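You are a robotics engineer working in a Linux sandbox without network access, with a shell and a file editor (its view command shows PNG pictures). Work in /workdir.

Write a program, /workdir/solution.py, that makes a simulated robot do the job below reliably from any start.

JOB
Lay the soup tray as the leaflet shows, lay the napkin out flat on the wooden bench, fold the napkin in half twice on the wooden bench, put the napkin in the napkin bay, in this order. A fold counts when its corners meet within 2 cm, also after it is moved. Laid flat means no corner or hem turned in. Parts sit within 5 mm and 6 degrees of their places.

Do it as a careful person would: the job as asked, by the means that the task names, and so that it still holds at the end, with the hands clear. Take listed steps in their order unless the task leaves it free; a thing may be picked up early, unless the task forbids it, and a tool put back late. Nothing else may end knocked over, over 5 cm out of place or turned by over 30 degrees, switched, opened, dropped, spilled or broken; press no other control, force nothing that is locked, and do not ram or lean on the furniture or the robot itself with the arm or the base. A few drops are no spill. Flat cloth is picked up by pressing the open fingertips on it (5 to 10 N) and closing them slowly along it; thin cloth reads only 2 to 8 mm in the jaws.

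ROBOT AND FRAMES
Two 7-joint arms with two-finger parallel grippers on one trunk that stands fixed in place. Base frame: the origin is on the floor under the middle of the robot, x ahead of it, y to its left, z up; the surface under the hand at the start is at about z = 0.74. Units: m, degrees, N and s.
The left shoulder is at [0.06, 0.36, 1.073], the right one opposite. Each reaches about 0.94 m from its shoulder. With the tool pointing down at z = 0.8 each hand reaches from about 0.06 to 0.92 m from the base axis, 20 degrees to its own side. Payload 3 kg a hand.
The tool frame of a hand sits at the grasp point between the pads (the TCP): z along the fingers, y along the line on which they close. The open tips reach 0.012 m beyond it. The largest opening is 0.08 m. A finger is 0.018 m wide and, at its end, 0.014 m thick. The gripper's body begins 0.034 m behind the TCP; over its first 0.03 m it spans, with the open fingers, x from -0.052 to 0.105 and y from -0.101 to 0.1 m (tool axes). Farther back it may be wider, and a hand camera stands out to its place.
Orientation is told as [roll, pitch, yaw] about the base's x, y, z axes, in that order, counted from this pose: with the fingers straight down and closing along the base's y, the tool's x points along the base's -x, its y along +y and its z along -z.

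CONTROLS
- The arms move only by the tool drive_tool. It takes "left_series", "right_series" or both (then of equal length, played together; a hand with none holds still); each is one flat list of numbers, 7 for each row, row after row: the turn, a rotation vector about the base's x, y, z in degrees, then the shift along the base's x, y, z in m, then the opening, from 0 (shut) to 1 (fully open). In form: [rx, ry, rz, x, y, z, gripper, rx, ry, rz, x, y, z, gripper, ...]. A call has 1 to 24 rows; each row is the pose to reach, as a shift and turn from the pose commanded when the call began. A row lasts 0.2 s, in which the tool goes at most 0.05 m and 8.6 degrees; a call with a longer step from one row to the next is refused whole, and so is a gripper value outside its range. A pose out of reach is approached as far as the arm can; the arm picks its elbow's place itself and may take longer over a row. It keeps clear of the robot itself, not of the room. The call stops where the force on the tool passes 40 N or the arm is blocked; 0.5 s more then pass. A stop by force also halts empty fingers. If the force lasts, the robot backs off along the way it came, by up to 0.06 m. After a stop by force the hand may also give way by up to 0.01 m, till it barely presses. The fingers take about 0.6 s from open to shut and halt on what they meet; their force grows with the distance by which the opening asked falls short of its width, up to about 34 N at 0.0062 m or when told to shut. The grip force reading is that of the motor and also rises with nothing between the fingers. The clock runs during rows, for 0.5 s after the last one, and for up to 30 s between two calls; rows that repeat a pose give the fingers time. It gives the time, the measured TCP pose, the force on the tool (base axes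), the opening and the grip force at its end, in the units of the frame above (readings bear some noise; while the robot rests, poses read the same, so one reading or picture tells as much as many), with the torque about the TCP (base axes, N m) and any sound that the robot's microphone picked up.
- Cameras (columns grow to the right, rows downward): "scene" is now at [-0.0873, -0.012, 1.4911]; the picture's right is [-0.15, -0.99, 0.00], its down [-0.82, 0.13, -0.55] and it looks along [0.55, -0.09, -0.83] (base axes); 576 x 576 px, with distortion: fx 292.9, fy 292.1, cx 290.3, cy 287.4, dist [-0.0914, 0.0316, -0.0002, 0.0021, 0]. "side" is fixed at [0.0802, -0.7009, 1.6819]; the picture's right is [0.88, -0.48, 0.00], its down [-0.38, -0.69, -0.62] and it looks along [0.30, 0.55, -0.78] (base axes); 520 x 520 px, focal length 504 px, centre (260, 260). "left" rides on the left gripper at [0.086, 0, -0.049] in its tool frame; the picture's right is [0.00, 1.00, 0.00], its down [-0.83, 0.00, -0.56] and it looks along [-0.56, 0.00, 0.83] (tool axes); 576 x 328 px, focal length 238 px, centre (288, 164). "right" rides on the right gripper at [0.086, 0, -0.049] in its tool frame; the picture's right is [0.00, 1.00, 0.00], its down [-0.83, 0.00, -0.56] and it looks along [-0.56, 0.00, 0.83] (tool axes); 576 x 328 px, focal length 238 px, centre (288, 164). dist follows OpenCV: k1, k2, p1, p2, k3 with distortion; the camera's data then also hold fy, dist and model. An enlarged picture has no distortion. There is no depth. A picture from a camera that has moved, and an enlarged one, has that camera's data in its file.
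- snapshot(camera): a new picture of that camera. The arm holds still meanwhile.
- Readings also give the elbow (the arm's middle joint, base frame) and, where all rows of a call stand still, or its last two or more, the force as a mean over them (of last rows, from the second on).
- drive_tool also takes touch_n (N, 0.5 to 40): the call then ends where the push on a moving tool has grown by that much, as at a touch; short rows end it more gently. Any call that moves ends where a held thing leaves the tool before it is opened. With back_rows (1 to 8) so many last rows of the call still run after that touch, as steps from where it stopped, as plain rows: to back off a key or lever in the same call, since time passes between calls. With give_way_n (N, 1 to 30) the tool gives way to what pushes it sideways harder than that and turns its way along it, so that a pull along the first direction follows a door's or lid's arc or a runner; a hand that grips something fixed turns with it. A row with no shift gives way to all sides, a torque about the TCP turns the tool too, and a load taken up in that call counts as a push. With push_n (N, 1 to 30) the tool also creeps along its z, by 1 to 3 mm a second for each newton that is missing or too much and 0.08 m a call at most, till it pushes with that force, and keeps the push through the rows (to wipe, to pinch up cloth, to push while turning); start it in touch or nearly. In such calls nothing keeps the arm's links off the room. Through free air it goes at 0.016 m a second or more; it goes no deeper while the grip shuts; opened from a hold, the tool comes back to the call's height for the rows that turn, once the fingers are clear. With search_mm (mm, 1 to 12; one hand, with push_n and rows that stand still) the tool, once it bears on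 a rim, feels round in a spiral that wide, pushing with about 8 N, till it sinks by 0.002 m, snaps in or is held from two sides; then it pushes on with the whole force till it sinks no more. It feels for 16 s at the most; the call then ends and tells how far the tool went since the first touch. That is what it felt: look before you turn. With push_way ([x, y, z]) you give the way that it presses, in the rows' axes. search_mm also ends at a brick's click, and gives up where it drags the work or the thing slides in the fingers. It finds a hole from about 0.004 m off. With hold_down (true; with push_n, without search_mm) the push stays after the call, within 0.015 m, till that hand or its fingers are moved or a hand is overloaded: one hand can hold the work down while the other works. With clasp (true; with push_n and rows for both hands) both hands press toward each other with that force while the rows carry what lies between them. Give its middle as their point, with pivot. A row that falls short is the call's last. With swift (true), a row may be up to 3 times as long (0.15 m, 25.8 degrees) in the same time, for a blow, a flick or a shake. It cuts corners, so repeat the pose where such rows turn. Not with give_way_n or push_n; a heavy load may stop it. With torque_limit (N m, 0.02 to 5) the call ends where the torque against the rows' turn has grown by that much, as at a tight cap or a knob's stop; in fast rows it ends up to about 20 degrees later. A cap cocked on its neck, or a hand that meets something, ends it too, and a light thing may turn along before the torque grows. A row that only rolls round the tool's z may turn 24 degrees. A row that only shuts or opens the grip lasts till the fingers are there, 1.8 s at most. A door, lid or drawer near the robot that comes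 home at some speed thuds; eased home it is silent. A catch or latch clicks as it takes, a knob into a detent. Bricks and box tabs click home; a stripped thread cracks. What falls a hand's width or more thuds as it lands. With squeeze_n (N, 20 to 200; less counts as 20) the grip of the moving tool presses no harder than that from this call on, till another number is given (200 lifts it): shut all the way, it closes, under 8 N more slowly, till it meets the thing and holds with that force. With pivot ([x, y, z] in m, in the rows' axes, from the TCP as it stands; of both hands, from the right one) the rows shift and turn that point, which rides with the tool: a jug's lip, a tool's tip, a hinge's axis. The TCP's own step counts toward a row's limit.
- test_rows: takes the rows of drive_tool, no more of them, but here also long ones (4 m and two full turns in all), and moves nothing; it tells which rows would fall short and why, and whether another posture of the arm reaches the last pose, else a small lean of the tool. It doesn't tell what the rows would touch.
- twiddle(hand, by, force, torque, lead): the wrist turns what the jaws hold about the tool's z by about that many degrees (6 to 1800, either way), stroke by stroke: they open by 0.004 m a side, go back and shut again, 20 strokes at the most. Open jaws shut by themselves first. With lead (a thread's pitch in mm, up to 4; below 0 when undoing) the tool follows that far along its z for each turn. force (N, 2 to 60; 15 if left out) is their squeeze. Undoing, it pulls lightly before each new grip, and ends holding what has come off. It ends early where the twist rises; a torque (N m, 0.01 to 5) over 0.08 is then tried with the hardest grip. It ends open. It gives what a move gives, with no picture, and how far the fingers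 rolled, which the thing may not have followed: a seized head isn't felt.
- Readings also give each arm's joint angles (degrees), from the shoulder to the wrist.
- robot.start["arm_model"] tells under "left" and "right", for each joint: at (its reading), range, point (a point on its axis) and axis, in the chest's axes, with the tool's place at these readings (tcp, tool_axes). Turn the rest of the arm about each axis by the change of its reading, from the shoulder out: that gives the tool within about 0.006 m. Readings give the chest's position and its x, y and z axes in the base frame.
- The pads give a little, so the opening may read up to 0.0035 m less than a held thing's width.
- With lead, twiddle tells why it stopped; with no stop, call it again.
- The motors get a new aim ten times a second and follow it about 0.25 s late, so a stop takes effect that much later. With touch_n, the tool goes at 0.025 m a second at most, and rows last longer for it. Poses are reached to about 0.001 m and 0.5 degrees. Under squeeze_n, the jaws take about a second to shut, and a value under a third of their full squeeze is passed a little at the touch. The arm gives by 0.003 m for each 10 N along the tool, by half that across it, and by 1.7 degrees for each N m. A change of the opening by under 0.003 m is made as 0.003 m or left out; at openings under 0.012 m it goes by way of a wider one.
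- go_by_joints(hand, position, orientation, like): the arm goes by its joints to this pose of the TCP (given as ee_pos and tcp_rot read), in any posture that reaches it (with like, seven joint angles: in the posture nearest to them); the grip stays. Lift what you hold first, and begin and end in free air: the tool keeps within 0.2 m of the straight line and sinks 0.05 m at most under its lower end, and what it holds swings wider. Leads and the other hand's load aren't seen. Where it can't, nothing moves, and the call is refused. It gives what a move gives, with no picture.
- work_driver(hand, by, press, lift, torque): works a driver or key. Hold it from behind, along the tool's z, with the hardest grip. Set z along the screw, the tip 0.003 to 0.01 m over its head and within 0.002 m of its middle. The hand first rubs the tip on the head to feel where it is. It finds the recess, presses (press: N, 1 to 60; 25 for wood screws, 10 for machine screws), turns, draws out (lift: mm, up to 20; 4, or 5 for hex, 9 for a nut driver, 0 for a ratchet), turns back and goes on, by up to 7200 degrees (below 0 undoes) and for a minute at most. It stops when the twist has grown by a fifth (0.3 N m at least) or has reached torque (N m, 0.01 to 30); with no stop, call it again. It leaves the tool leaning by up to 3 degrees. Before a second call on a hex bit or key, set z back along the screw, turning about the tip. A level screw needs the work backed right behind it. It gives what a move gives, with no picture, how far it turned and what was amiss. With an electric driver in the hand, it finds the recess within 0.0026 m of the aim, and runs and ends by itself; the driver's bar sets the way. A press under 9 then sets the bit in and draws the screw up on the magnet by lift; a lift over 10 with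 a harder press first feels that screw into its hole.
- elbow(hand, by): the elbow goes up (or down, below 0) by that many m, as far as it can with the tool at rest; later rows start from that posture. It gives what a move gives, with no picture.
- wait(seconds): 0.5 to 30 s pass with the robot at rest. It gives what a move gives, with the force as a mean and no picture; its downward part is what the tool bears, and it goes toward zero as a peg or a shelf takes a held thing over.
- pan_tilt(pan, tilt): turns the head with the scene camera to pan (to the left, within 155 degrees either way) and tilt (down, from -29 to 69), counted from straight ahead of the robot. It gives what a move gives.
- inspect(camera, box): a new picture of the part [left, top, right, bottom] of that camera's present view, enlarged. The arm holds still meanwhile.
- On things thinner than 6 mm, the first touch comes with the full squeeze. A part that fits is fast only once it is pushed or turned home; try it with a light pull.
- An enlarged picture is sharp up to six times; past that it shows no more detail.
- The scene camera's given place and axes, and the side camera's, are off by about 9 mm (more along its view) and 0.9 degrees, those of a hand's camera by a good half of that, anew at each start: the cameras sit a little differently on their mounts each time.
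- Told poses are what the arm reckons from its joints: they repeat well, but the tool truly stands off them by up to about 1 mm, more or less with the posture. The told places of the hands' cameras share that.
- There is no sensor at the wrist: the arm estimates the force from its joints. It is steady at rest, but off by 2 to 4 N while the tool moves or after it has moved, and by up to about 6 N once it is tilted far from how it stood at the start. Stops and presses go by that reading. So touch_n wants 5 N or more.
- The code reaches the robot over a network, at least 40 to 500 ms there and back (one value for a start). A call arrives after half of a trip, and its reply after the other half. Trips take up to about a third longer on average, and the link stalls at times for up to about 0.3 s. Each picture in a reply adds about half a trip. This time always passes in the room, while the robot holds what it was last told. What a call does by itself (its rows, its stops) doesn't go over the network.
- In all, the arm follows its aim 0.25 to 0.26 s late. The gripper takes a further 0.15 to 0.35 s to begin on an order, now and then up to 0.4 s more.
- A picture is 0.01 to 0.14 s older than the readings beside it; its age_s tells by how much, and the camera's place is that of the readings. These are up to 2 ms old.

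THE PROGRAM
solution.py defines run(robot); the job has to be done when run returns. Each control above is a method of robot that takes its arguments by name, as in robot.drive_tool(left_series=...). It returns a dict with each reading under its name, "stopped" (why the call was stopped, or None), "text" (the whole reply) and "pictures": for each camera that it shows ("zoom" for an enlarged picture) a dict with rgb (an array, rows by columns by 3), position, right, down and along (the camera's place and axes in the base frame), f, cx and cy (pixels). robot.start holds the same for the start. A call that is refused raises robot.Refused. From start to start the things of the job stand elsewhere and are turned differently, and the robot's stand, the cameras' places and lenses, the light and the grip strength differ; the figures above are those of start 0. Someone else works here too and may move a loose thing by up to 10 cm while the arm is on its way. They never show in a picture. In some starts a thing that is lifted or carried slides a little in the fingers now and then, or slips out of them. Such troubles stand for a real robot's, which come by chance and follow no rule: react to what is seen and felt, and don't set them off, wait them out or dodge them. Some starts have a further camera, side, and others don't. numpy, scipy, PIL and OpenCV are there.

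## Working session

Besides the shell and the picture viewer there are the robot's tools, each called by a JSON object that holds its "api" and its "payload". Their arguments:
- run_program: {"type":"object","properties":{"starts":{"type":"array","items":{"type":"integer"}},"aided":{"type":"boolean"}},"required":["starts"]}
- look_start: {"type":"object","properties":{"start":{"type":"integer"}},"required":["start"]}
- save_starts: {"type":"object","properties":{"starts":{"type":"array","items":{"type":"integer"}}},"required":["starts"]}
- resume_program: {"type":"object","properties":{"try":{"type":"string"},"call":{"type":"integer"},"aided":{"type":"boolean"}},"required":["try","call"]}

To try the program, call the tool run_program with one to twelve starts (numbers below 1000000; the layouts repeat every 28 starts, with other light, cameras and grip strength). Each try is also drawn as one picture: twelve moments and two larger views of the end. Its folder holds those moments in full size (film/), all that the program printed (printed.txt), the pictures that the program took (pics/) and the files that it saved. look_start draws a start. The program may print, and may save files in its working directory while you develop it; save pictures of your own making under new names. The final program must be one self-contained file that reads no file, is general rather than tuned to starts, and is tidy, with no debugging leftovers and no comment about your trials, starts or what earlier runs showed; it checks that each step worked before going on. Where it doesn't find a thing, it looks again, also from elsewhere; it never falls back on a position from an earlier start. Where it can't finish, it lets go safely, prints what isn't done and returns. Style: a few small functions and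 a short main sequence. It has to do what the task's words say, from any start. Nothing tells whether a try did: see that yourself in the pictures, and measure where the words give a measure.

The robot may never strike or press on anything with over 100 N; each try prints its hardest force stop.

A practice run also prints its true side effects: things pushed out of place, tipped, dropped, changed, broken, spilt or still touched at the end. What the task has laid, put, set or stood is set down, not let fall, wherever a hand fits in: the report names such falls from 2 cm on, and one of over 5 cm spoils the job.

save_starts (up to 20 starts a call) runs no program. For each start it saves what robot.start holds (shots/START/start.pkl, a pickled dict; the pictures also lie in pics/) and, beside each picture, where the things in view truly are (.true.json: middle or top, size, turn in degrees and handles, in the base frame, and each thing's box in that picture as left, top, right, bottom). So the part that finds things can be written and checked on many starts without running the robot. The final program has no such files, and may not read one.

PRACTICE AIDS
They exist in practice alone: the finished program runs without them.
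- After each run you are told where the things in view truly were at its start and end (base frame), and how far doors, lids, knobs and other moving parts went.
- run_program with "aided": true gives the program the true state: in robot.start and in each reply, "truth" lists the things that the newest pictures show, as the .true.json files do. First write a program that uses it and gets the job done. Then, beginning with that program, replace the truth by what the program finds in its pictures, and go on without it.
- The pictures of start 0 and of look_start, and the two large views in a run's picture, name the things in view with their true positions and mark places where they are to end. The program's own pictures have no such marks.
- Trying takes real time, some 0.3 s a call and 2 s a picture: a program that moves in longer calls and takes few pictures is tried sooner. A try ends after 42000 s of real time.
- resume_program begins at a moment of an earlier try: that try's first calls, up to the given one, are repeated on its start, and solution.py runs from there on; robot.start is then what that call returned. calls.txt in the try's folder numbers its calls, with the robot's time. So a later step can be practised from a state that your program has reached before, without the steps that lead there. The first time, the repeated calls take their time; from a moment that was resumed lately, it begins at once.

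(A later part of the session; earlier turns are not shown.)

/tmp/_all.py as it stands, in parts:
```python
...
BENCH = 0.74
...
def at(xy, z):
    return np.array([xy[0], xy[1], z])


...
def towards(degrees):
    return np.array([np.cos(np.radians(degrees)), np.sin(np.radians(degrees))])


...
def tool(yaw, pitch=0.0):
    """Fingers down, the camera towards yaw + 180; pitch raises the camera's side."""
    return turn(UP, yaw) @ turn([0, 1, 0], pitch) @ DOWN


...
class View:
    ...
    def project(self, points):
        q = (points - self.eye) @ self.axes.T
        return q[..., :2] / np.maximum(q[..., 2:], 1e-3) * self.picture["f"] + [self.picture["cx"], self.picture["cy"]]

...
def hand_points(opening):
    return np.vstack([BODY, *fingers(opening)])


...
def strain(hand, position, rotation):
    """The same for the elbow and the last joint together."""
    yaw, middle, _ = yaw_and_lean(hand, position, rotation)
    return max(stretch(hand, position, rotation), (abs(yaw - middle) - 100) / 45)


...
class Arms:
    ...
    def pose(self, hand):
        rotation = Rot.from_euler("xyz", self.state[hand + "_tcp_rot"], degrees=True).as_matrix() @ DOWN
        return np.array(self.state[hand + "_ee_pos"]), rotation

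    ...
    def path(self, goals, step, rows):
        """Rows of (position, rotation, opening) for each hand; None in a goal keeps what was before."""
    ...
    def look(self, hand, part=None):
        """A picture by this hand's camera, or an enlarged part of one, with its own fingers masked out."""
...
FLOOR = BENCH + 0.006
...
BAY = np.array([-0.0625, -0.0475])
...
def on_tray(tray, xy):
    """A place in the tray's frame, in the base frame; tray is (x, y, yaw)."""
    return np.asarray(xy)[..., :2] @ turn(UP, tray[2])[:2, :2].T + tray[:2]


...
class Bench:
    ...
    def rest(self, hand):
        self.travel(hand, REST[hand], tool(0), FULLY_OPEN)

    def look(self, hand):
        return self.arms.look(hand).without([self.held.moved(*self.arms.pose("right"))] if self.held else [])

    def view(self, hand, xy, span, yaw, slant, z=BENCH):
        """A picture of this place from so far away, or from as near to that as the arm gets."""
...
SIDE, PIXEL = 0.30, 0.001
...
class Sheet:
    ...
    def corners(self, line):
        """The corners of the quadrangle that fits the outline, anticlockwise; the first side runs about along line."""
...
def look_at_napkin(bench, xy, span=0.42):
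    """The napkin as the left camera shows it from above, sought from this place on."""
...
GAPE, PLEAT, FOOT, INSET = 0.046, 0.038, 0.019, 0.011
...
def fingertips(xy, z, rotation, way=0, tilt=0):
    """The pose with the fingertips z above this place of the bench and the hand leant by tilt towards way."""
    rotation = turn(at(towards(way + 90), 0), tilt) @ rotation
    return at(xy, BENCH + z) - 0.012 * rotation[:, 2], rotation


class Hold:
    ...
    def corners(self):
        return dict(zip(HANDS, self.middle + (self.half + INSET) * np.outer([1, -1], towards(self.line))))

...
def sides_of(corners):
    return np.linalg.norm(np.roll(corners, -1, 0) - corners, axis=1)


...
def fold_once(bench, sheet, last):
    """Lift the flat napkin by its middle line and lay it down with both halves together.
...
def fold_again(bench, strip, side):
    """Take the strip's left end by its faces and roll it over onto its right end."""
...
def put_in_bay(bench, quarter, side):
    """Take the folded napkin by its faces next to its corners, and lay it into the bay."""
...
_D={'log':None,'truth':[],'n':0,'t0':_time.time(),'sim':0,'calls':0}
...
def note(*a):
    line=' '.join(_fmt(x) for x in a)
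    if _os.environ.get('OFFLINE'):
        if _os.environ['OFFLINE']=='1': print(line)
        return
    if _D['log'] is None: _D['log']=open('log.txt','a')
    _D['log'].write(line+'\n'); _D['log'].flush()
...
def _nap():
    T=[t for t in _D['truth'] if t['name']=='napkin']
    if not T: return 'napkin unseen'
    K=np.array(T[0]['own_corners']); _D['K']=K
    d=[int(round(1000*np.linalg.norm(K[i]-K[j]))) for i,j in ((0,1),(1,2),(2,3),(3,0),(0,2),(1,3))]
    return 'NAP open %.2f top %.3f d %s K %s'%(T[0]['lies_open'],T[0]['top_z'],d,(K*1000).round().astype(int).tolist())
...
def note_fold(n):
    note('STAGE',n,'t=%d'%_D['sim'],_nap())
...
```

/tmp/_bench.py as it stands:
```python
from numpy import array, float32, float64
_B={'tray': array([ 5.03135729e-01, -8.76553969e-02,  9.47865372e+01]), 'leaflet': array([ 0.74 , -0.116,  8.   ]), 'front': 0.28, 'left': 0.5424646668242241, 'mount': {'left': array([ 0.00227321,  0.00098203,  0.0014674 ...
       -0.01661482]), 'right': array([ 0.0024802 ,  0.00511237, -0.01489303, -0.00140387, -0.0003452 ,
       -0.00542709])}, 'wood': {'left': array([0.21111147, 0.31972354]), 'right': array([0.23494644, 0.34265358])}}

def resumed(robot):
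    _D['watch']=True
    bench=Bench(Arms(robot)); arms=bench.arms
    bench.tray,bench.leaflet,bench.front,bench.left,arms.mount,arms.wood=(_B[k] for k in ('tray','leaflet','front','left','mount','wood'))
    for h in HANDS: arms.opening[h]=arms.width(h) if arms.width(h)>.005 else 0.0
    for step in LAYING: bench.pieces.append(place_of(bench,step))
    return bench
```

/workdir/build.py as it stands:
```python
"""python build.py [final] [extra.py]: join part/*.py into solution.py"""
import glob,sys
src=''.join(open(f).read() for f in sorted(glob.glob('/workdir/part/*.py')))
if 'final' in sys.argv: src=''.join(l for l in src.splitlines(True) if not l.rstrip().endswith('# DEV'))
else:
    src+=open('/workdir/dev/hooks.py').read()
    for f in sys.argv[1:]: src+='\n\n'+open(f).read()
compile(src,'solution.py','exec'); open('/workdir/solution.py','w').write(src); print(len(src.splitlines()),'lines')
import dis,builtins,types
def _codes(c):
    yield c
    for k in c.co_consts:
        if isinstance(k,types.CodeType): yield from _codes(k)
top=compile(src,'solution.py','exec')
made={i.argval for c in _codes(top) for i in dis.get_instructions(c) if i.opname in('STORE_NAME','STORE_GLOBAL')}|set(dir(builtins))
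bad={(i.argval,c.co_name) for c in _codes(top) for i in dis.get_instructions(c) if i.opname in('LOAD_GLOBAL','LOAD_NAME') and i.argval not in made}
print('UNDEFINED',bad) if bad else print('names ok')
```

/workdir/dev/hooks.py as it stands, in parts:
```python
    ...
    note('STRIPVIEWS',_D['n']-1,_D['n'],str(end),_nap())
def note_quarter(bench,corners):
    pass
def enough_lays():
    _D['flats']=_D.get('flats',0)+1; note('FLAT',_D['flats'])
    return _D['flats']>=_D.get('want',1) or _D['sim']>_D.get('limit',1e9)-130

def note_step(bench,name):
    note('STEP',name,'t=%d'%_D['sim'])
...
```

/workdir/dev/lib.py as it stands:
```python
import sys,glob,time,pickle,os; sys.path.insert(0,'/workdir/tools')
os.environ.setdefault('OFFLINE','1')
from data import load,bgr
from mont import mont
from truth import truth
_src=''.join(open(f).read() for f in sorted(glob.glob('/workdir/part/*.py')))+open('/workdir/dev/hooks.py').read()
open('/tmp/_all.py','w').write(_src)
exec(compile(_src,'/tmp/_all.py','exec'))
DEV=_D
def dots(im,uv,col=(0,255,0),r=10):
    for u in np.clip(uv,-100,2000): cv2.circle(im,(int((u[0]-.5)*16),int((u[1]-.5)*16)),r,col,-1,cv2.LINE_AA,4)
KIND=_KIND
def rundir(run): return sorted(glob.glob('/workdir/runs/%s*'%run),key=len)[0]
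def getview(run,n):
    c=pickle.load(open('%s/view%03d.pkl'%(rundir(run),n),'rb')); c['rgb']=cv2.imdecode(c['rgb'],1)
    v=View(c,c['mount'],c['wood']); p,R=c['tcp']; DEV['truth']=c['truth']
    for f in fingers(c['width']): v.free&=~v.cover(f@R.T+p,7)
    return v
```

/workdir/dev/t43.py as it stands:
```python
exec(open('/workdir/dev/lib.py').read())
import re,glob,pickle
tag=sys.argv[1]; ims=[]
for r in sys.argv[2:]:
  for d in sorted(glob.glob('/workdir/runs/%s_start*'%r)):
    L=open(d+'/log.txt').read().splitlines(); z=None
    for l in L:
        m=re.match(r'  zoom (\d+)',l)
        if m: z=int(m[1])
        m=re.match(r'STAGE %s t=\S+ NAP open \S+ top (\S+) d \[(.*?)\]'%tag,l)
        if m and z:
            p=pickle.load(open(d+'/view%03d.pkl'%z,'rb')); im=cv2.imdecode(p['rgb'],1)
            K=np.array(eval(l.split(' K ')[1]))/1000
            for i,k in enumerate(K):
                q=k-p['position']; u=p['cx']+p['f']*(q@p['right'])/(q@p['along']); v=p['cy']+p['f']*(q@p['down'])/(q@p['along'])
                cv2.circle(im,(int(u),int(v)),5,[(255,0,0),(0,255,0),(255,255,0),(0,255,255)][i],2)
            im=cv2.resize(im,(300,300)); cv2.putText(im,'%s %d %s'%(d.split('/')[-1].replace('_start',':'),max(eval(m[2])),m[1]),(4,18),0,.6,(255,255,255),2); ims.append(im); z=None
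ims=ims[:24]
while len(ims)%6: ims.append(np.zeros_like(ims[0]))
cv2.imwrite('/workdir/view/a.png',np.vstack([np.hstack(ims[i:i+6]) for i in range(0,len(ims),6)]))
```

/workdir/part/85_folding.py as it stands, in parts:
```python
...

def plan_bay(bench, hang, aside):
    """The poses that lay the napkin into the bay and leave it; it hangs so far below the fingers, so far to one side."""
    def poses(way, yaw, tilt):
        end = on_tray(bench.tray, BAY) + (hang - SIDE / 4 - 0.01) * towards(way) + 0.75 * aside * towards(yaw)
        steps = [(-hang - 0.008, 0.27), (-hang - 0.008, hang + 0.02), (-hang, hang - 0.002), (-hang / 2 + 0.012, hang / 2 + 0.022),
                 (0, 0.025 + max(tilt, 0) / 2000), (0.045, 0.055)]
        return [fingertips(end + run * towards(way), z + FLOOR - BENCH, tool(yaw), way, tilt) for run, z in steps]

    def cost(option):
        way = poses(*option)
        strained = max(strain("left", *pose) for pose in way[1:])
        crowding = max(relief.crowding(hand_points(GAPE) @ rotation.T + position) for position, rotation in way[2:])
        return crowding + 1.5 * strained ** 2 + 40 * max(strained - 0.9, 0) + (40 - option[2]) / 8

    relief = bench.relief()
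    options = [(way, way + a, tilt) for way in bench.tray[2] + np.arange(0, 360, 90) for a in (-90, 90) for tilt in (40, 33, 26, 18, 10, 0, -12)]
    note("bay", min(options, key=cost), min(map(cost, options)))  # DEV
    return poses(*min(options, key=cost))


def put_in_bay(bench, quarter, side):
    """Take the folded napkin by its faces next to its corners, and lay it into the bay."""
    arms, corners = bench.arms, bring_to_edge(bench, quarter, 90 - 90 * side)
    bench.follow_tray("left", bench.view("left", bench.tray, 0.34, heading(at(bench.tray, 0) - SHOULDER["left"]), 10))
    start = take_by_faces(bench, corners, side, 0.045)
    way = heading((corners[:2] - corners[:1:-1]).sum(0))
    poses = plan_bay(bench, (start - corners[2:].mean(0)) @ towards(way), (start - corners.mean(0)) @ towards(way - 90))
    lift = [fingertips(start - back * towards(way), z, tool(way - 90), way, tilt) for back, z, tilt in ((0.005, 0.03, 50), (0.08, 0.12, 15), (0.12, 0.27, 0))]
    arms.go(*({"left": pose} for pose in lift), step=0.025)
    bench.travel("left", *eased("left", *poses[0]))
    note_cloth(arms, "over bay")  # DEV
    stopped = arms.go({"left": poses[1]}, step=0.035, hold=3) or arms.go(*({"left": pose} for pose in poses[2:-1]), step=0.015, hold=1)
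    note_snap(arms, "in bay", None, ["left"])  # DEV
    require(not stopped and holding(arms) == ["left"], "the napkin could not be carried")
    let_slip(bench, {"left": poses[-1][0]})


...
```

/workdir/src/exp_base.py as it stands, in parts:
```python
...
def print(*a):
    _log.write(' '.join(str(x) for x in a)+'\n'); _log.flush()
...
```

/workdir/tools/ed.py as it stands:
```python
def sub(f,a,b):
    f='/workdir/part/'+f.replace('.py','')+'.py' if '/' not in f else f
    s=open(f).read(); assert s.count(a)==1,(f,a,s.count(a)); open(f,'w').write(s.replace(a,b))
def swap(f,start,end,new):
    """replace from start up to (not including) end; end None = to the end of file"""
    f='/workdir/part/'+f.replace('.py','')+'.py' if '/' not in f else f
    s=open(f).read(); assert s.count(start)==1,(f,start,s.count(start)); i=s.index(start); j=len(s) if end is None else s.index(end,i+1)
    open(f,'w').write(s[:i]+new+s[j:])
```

```bash
cd /workdir && cat > dev/t49.py <<'E'
"""corners in the tool frame through the transfer"""
import sys,re,glob,numpy as np
from scipy.spatial.transform import Rotation as Rot
D=np.diag([-1,1,-1.])
for r in sys.argv[1:]:
  for d in sorted(glob.glob('/workdir/runs/%s_start*'%r),key=lambda d:int(d.split('start')[-1])):
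    out=None;pose=None
    for l in open(d+'/log.txt').read().splitlines():
        m=re.search(r'\(l \[(.*?)\] \[(.*?)\]',l)
        if m: pose=np.array(m[1].split(),float),Rot.from_euler('xyz',np.array(m[2].split(),float),degrees=True).as_matrix()@D
        m=re.search(r' K (\[.*\])',l); K=m and np.array(eval(m[1]))
        if l.startswith('STAGE 2'): out=[]
        if out is None: continue
        if l.startswith('bay'): a=[float(x) for x in l.split(')')[0][5:].split()]; out.append('%s t%d'%('same' if a[1]<a[0] else 'FLIP',a[2]))
        if m and l.startswith(('  face','  over bay','  in bay')):
            q=(K-1000*pose[0])@pose[1]; G=np.linalg.norm(K[:,None]-K,axis=2).max()
            out.append('%s %d %s'%(l.split()[0],G,np.median(q,0).round().astype(int).tolist()))
        if l.startswith('STAGE 3'): out.append('END %d'%np.linalg.norm(K[:,None]-K,axis=2).max())
        if l.startswith(('STAGE 3','TROUBLE')): print(d.split('/')[-1].replace('_start',':'),' '.join(out)); out=None
E
python dev/t49.py 092 089 083
```

```text
092:24 face 12 [-39, 5, -7] FLIP t40 over 17 [-39, -1, -7] in 12 [-39, 2, -6] END 8
092:24 face 18 [-42, 5, -11] FLIP t40 over 18 [-44, 5, -8] in 22 [-43, 5, -9] END 28
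092:26 face 21 [-41, 2, -10] FLIP t40 over 22 [-42, -1, -11] in 23 [-42, -1, -11] END 18
092:26 
092:34 face 20 [-38, 8, -11] same t40 over 31 [-36, 14, -12] in 29 [-34, 15, -12] END 11
092:38 face 20 [-40, 1, -9] FLIP t40 over 19 [-40, -1, -9] in 20 [-39, -2, -9] END 24
092:45 face 12 [-40, 7, -9] same t40 over 15 [-36, 15, -9] in 15 [-36, 15, -9] END 11
092:49 face 79 [-38, 3, -10] FLIP t26 over 79 [-33, -12, -11] in 81 [-36, -4, -11] END 72
092:49 face 17 [-45, 0, -13] FLIP t26 over 25 [-42, -8, -13] in 27 [-43, -8, -12] END 15
089:26 face 45 [-45, 25, -7] FLIP t40 over 48 [-46, 1, -10] in 49 [-46, 0, -10] END 98
089:26 face 22 [-48, 15, -12] FLIP t40 over 29 [-45, -8, -15] in 25 [-45, -8, -14] END 28
089:34 face 15 [-54, 7, -9] same t40 over 25 [-51, 8, -9] in 29 [-51, 11, -8] END 19
089:49 face 13 [-54, 16, -9] FLIP t26 over 19 [-58, -3, -11] in 17 [-58, -6, -10] END 27
089:49 face 15 [-52, 4, -8] FLIP t26 over 25 [-50, -9, -10] in 32 [-50, -11, -8] END 35
083:0 face 31 [-26, 3, -12] same t40 over 29 [-24, 5, -12] in 29 [-25, 5, -12] END 11
083:0 face 37 [-58, 6, -6] same t40 over 39 [-52, 14, -7] in 42 [-53, 16, -6] END 27
083:1 face 14 [-57, 11, -11] same t40 over 21 [-53, 17, -9] in 26 [-54, 17, -10] END 8
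083:3 face 19 [-30, 3, -10] same t40 over 19 [-28, 4, -11] in 19 [-28, 4, -11] END 11
083:3 face 47 [-39, 24, 11] same t40 over 50 [-29, 29, 12] in 59 [-23, 30, 13] END 18
083:3 face 36 [-32, 7, -6] same t40 over 44 [-27, 18, -6] in 45 [-25, 20, -7] END 22
083:7 face 24 [-56, 5, -11] same t40 over 50 [-44, 21, -10] in 27 [-56, 13, -8] END 22
083:12 face 18 [-26, 4, -10] same t33 over 15 [-26, 4, -10] in 15 [-26, 4, -10] END 16
083:15 face 14 [-29, 0, -13] same t40 over 13 [-28, 0, -12] in 14 [-29, 0, -13] END 6
083:15 face 15 [-55, 11, -9] same t40 over 52 [-54, 10, -9] in 32 [-54, 10, -8] END 9
083:20 face 12 [-41, 5, -10] same t40 over 33 [-34, 19, -11] in 20 [-34, 21, -11] END 6
083:20 face 32 [-23, 0, -13] same t40 over 27 [-21, 0, -14] in 27 [-22, 0, -14] END 16
083:20 
083:20 face 19 [-54, 3, -6] same t40 over 60 [-42, 30, -5] in 35 [-49, 19, -4] END 16
083:21 face 24 [-26, 1, -5] FLIP t26 over 24 [-25, 3, -5] in 25 [-25, 2, -6] END 33
083:22 face 20 [-50, 8, -8] FLIP t26 over 32 [-50, 2, -9] in 30 [-50, 0, -9] END 16
```

```bash
cd /workdir && cat dev/res.sh; cat dev/exp/e91.py | head -40; cat dev/resume_head.py 2>/dev/null | head -30; ls dev | tr '\n' ' '
```

```text
#!/bin/bash
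# res.sh RUN exp.py : dev build for a resume, with the bench of that run
cd /workdir
python - "$1" <<'P' > /tmp/_bench.py
import sys,pickle,glob,numpy as np
d=pickle.load(open(sorted(glob.glob('/workdir/runs/%s*'%sys.argv[1]),key=len)[0]+'/bench.pkl','rb'))
print('from numpy import array, float32, float64\n_B=%r'%{k:(v if not isinstance(v,np.floating) else float(v)) for k,v in d.items()})
print('''
def resumed(robot):
    _D['watch']=True
    bench=Bench(Arms(robot)); arms=bench.arms
    bench.tray,bench.leaflet,bench.front,bench.left,arms.mount,arms.wood=(_B[k] for k in ('tray','leaflet','front','left','mount','wood'))
    for h in HANDS: arms.opening[h]=arms.width(h) if arms.width(h)>.005 else 0.0
    for step in LAYING: bench.pieces.append(place_of(bench,step))
    return bench
''')
P
python build.py /tmp/_bench.py "${@:2}"
def look(bench,near,tag):
    sheet=look_at_napkin(bench,near); print(tag,'v%d'%_D['n'],'%.3f'%sheet.share,_nap().split(' K ')[0]); return sheet
def offs(arms,tag,end):
    note_cloth(arms,tag); K=_D['K']; m=(arms.pose('left')[0]+arms.pose('right')[0])/2
    print('  ',tag,[(int(1000*(k[:2]-m[:2])@towards(end.way)),int(1000*(k[:2]-m[:2])@towards(end.line)),int(1000*(k[2]-BENCH))) for k in K])
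NEW=[[(-0.014,0.045,-25),(-0.010,0.038,-25)],[(-0.044,0.013,-22),(-0.048,0.009,-15)],[(0.002,0.009,-10)],[(0,0.007,5)]]
BAD=[[(-0.04,0.02,10),(0,0.008,5)],[(0,0.007,5)]]
MODE={}
def run(robot):
    global set_down,draw_taut
    bench=resumed(robot); arms=bench.arms; squares=survey(bench); ease=ease_of_lays(bench.relief(),squares)
    taut=draw_taut
    def draw_taut(arms,end,out):
        wide=taut(arms,end,out); e=wide.to(end.middle,end.line)
        for A,n in MODE['shake']:
            offs(arms,'before',e)
            print('   shake',A,arms.go(*([e.poses(out+A,HANG),e.poses(out-A,HANG)]*n),e.poses(out,HANG),step=0.15,swift=True,hold=1))
            offs(arms,'just after',e); _snap(arms,'shaken',['scene']); arms.robot.wait(seconds=2)
        if MODE['shake']: offs(arms,'settled',e)
        return wide
    def set_down(arms,end):
        outward=towards(end.way)
        for k,part in enumerate(MODE['landing']):
            arms.go(*(end.poses(*s) for s in part),step=0.02,hold=1)
            if MODE['landing'] is NEW and k<3: _snap(arms,'l%d'%k,['left']); offs(arms,'l%d'%k,end)
        press(arms,HANDS)
        work_fingers(arms,HANDS,0.036,-outward)
        level={hand:(arms.pose(hand)[0]+at(0.001*outward,-0.002),rotation) for hand,(_,rotation) in end.poses().items()}
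        arms.go(level,rows=3,hold=3,push_n=FIRM_PUSH)
        if MODE['landing'] is NEW: _snap(arms,'l3',['left'])
        work_fingers(arms,HANDS,0.078,outward,FIRM_PUSH); offs(arms,'opened',end)
    sheet=look(bench,(0.6,0.25),'flat'); last=None
    def lay(side,landing,shake=()):
        nonlocal sheet
        MODE.update(landing=landing,shake=shake)
        c=sheet.corners(60); hems=[Hold.between(c[k],c[k-3],INSET) for k in range(4)]
        hold=min((h for h in hems if h.side==side),key=lambda h:hold_effort(bench.relief(),h))
        try:
            last=lay_by_two(bench,squares,hold,[0,180]); withdraw(bench)
            sheet=look(bench,last.middle-SIDE/2*towards(last.way),'laid %d %s'%(side,'NEW' if landing is NEW else 'BAD'))
cl.py cloth_run.py crop.py exp full_run.py hooks.py labelled.pkl layouts.py lib.py mock.py mounts.pkl plan.py plan2.py plan3.py plan4.py prof.py res.sh room.py sheets.py sv.py sv2.py t1.py t10.py t11.py t12.py t13.py t14.py t15.py t16.py t17.py t18.py t19.py t2.py t20.py t21.py t22.py t23.py t24.py t25.py t26.py t27.py t3.py t30.py t31.py t32.py t33.py t34.py t35.py t36.py t37.py t38.py t39.py t4.py t40.py t41.py t42.py t43.py t44.py t45.py t46.py t47.py t48.py t49.py t5.py t6.py t7.py t8.py t9.py tips.pkl top.py trayfit.py traymeasure.py trayx.npy 
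```

```bash
cd /workdir && python - <<'E'
import sys; sys.path.insert(0,'/workdir/tools')
from ed import *
swap('85_folding',"def plan_bay","def put_in_bay",'''def plan_bay(bench, hang, aside):
    """The poses that lay the napkin into the bay, same side up, and leave it; it hangs so far below the fingers, so far to one side."""
    def poses(way, tilt):
        end = on_tray(bench.tray, BAY) + (hang - SIDE / 4 - 0.01) * towards(way) + 0.75 * aside * towards(way - 90)
        steps = [(-hang - 0.008, 0.27), (-hang - 0.008, hang + 0.02), (-hang, hang - 0.002), (-hang / 2 + 0.012, hang / 2 + 0.022),
                 (0, 0.025 + max(tilt, 0) / 2000), (0.045, 0.055)]
        return [fingertips(end + run * towards(way), z + FLOOR - BENCH, tool(way - 90), way, tilt) for run, z in steps]

    def cost(option):
        way = poses(*option)
        strained = max(strain("left", *pose) for pose in way[1:])
        crowding = max(relief.crowding(hand_points(GAPE) @ rotation.T + position) for position, rotation in way[2:])
        return crowding + 1.5 * strained ** 2 + 40 * max(strained - 0.9, 0) + (40 - option[1]) / 8

    relief = bench.relief()
    options = list(itertools.product(bench.tray[2] + np.arange(0, 360, 90), (40, 33, 26, 18, 10, 0, -12)))
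    note("bay", min(options, key=cost), min(map(cost, options)))  # DEV
    return poses(*min(options, key=cost))


''')
E
cat > dev/exp/e94.py <<'E'
MODE={}
def gap(): 
    K=_D['K']; return int(1000*np.linalg.norm(K[:,None]-K,axis=2).max())
def zoom(bench,sheet):
    p=sheet.view.project(np.c_[sheet.outline,np.full(len(sheet.outline),BENCH+.005)]); a,b=p.min(0)-12,p.max(0)+12
    bench.arms.look('left',[int(max(a[0],0)),int(max(a[1],0)),int(min(b[0],576)),int(min(b[1],328))]); note('  zoom',_D['n'])
def plan_bay(bench,hang,aside):
    way,tilt=90,MODE['tilt']
    end = np.array([0.56,bench.left-0.15]) + (hang - SIDE / 4 - 0.01) * towards(way) + 0.75 * aside * towards(way - 90)
    steps = [(-hang - 0.008, 0.27), (-hang - 0.008, hang + 0.02), (-hang, hang - 0.002), (-hang / 2 + 0.012, hang / 2 + 0.022),(0, 0.025 + max(tilt, 0) / 2000), (0.045, 0.055)]
    note('bay',(90,0,tilt))
    return [fingertips(end + run * towards(way), z, tool(way - 90), way, tilt) for run, z in steps]
def run(robot):
    bench=resumed(robot); arms=bench.arms; bench.follow_tray=lambda *a:None
    sheet=look_at_napkin(bench,(0.6,0.25))
    strip,way=fold_once(bench,sheet,None); side=np.sign(towards(way)[0]); print('fold1',side,_nap())
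    bench.rest('right'); q=fold_again(bench,strip,side); print('fold2',gap(),_D['sim'])
    edge=bring_to_edge; first=True
    for tilt in (0,18,10,26,-12,40):
        MODE['tilt']=tilt
        if not first: globals()['bring_to_edge']=lambda b,s,w:edge(b,s,90)
        first=False
        try:
            put_in_bay(bench,q,side); q=look_at_napkin(bench,(0.56,bench.left-0.15),0.26); zoom(bench,q); note_fold(3)
            print('tilt',tilt,'gap',gap(),sides_of(q.corners(90)),_D['sim']); note_fold(2)
        except Unfinished as t: print(t); break
E
bash dev/res.sh 073_start1 dev/exp/e94.py
```

```text
2185 lines
names ok
```

{"api": "resume_program", "payload": {"try": "073_start1", "call": 131, "aided": true}}

```text
start 1: the program ran to its end; ended at 720 s after 224 calls; force stops 0; side effects: none; picture: runs/094_start1/film.png
truly, at the start (base frame, m): soup tray middle [0.436, -0.153, 0.751], turned -178.0 degrees; straw bowl stand middle [0.281, -0.448, 0.762], turned -131.0 degrees; clay soup bowl middle [0.294, -0.688, 0.777], turned -140.0 degrees; soup bowl lid middle [0.443, -0.563, 0.771], turned -90.0 degrees; sauce dish middle [0.644, -0.555, 0.757], turned 13.0 degrees; sauce dish middle [0.577, -0.662, 0.767], turned 66.0 degrees; sauce dish middle [0.498, -0.635, 0.767], turned -90.0 degrees; cork coaster middle [0.43, -0.409, 0.754], turned 9.0 degrees; red clay tumbler middle [0.518, -0.459, 0.786], turned -90.0 degrees; salt shaker middle [0.656, -0.468, 0.769], turned -126.0 degrees; napkin middle [0.785, 0.268, 0.756], its own corners [[0.752, 0.24, 0.741], [0.739, 0.266, 0.772], [0.724, 0.328, 0.741], [0.876, 0.213, 0.741]], 28% lying open; wooden bench top [0.63, -0.2, 0.74], turned -90.0 degrees; napkin bay top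 [0.497, -0.105, 0.746], turned -178.0 degrees; tray leaflet middle [0.78, -0.171, 0.873], turned -90.0 degrees; table ware board middle [0.44, -0.545, 0.745], turned -90.0 degrees
truly, at the end (base frame, m): soup tray middle [0.436, -0.153, 0.751], turned -178.0 degrees; straw bowl stand middle [0.281, -0.448, 0.762], turned -131.0 degrees; clay soup bowl middle [0.294, -0.688, 0.777], turned -140.0 degrees; soup bowl lid middle [0.443, -0.563, 0.771], turned -90.0 degrees; sauce dish middle [0.644, -0.555, 0.757], turned 13.0 degrees; sauce dish middle [0.577, -0.662, 0.767], turned 66.0 degrees; sauce dish middle [0.498, -0.635, 0.767], turned -90.0 degrees; cork coaster middle [0.43, -0.409, 0.754], turned 9.0 degrees; red clay tumbler middle [0.518, -0.459, 0.786], turned -90.0 degrees; salt shaker middle [0.656, -0.468, 0.769], turned -126.0 degrees; napkin middle [0.557, 0.349, 0.747], its own corners [[0.593, 0.456, 0.741], [0.589, 0.448, 0.742], [0.6, 0.432, 0.75], [0.598, 0.418, 0.746]], 25% lying open; wooden bench top [0.63, -0.2, 0.74], turned -90.0 degrees; napkin bay top [0.497, -0.105, 0.746], turned -178.0 degrees; table ware board middle [0.44, -0.545, 0.745], turned -90.0 degrees
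fold1 1.0 NAP open 0.50 top 0.753 d [5, 299, 4, 302, 304, 297] K [[634, 143, 741], [636, 148, 741], [638, 447, 741], [634, 445, 741]]
fold2 13 393.4
tilt 0 gap 17 [0.167  0.1161 0.1545 0.1612] 455.6
tilt 18 gap 12 [0.1567 0.1236 0.1588 0.1626] 509.5
tilt 10 gap 14 [0.1688 0.1179 0.1435 0.1697] 561.4
tilt 26 gap 20 [0.1625 0.1148 0.1566 0.175 ] 611.9
tilt -12 gap 33 [0.1728 0.1128 0.1506 0.1825] 665.9
tilt 40 gap 38 [0.1844 0.1282 0.1318 0.1765] 718.7
```

```bash
cd /workdir; python dev/t43.py 3 094; python dev/t49.py 094
```

```text
094:1 face 25 [-34, 14, -10] same t0 over 27 [-36, 8, -10] in 29 [-34, 11, -10] END 17
094:1 face 15 [-20, 1, -15] same t18 over 14 [-20, 1, -14] in 13 [-20, 1, -14] END 12
094:1 face 10 [-26, 1, -12] same t10 over 9 [-26, 1, -13] in 9 [-26, 0, -12] END 14
094:1 face 7 [-15, -1, -18] same t26 over 8 [-16, 0, -19] in 8 [-16, 1, -19] END 20
094:1 face 15 [-16, 0, -13] same t-12 over 17 [-17, 0, -13] in 17 [-16, 0, -14] END 33
094:1 face 29 [-10, 0, -11] same t40 over 31 [-10, 1, -11] in 31 [-10, 0, -11] END 38
```

View /workdir/view/a.png

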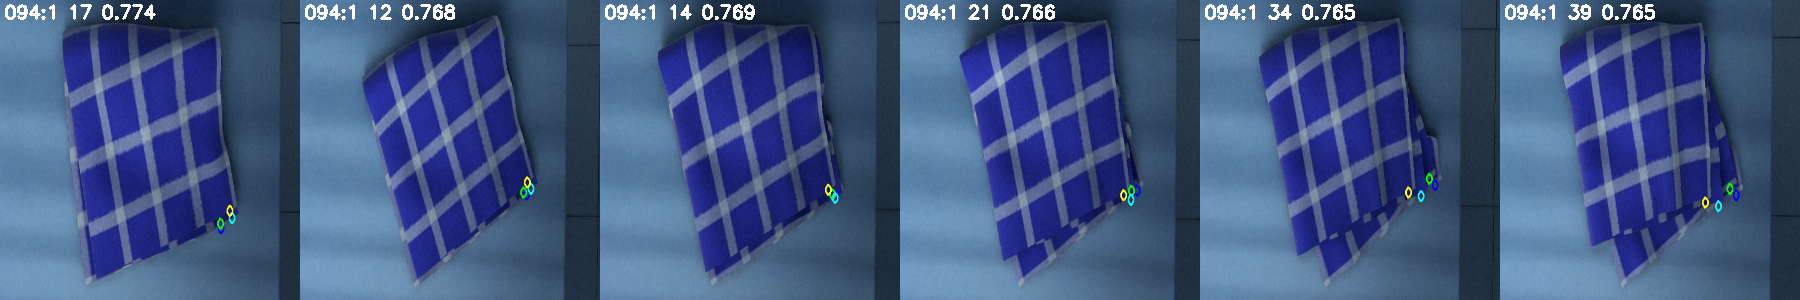

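```bash
cd /workdir && python - <<'E'
import sys; sys.path.insert(0,'/workdir/tools')
from ed import *
sub('/workdir/dev/hooks.py',"""def note_quarter(bench,corners):
    pass
""","""def note_quarter(bench,corners):
    if not _D.get('watch') or 'K' not in _D: return
    c=corners[np.linalg.norm(corners-np.median(_D['K'],0)[:2],axis=1).argmin()]
    with contextlib.suppress(Unfinished):
        v=bench.view('left',c,0.2,30 if c[1]<-0.05 else 0,5); p=v.project(np.array([at(c+0.07*towards(a),FLOOR+.01) for a in range(0,360,45)]))
        bench.arms.look('left',[int(x) for x in np.clip([p.min(0),p.max(0)],0,(576,328)).ravel()]); note('  cornerzoom',_D['n'],_nap())
""")
sub('/workdir/dev/t49.py',"'same' if a[1]<a[0] else 'FLIP',a[2]","a[0]%360,a[-1]")
E
python build.py dev/cloth_run.py && NOREQ=1 python dev/mock.py 060_start3 dev/cloth_run.py | tail -3; python build.py dev/cloth_run.py; grep -n "def view" -A22 part/50_bench.py
```

```text
2181 lines
names ok
UNFINISHED the napkin could not be laid flat
ok 813 calls 46 s; views left 1
2181 lines
names ok
116:    def view(self, hand, xy, span, yaw, slant, z=BENCH):
117-        """A picture of this place from so far away, or from as near to that as the arm gets."""
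118-        target = at(xy, z)
119-        position, rotation = viewpoint(target, span, yaw, slant)
120-        leans = [turn(np.cross(UP, target - SHOULDER[hand]), lean) for lean in sorted(range(-30, 31, 2), key=abs)]
121-        pose = min(((target + lean @ (position - target), lean @ rotation) for lean in leans), key=lambda pose: max(stretch(hand, *pose), 0.74))
122-        with contextlib.suppress(Unfinished):
123-            self.travel(hand, *pose, None if self.held else FULLY_OPEN)
124-        return self.look(hand)
125-
126-    def set_tray(self, tray):
127-        """Take this for the tray's pose; what stands on it has gone along."""
128-        self.pieces = [moved_with(p, self.tray, tray) if self.is_on_tray(p.middle) else p for p in self.pieces]
129-        self.tray = tray
130-
131-    def find_tray(self, hand):
132-        """Find the tray, and by it this camera's true place on its mount and the colour of the bench's wood."""
133-        arms, side = self.arms, 1 if hand == "right" else -1
134-        for xy in ((0.45, -0.05), (0.45, -0.25), (0.45, 0.1), (0.38, -0.1)):
135-            overview = self.view(hand, xy, 0.48, 0, 0)
136-            tray, _, quality = fit_tray(search_tray(overview), [overview])
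137-            note("tray searched", tray, quality)  # DEV
138-            if quality > 0.3:
```

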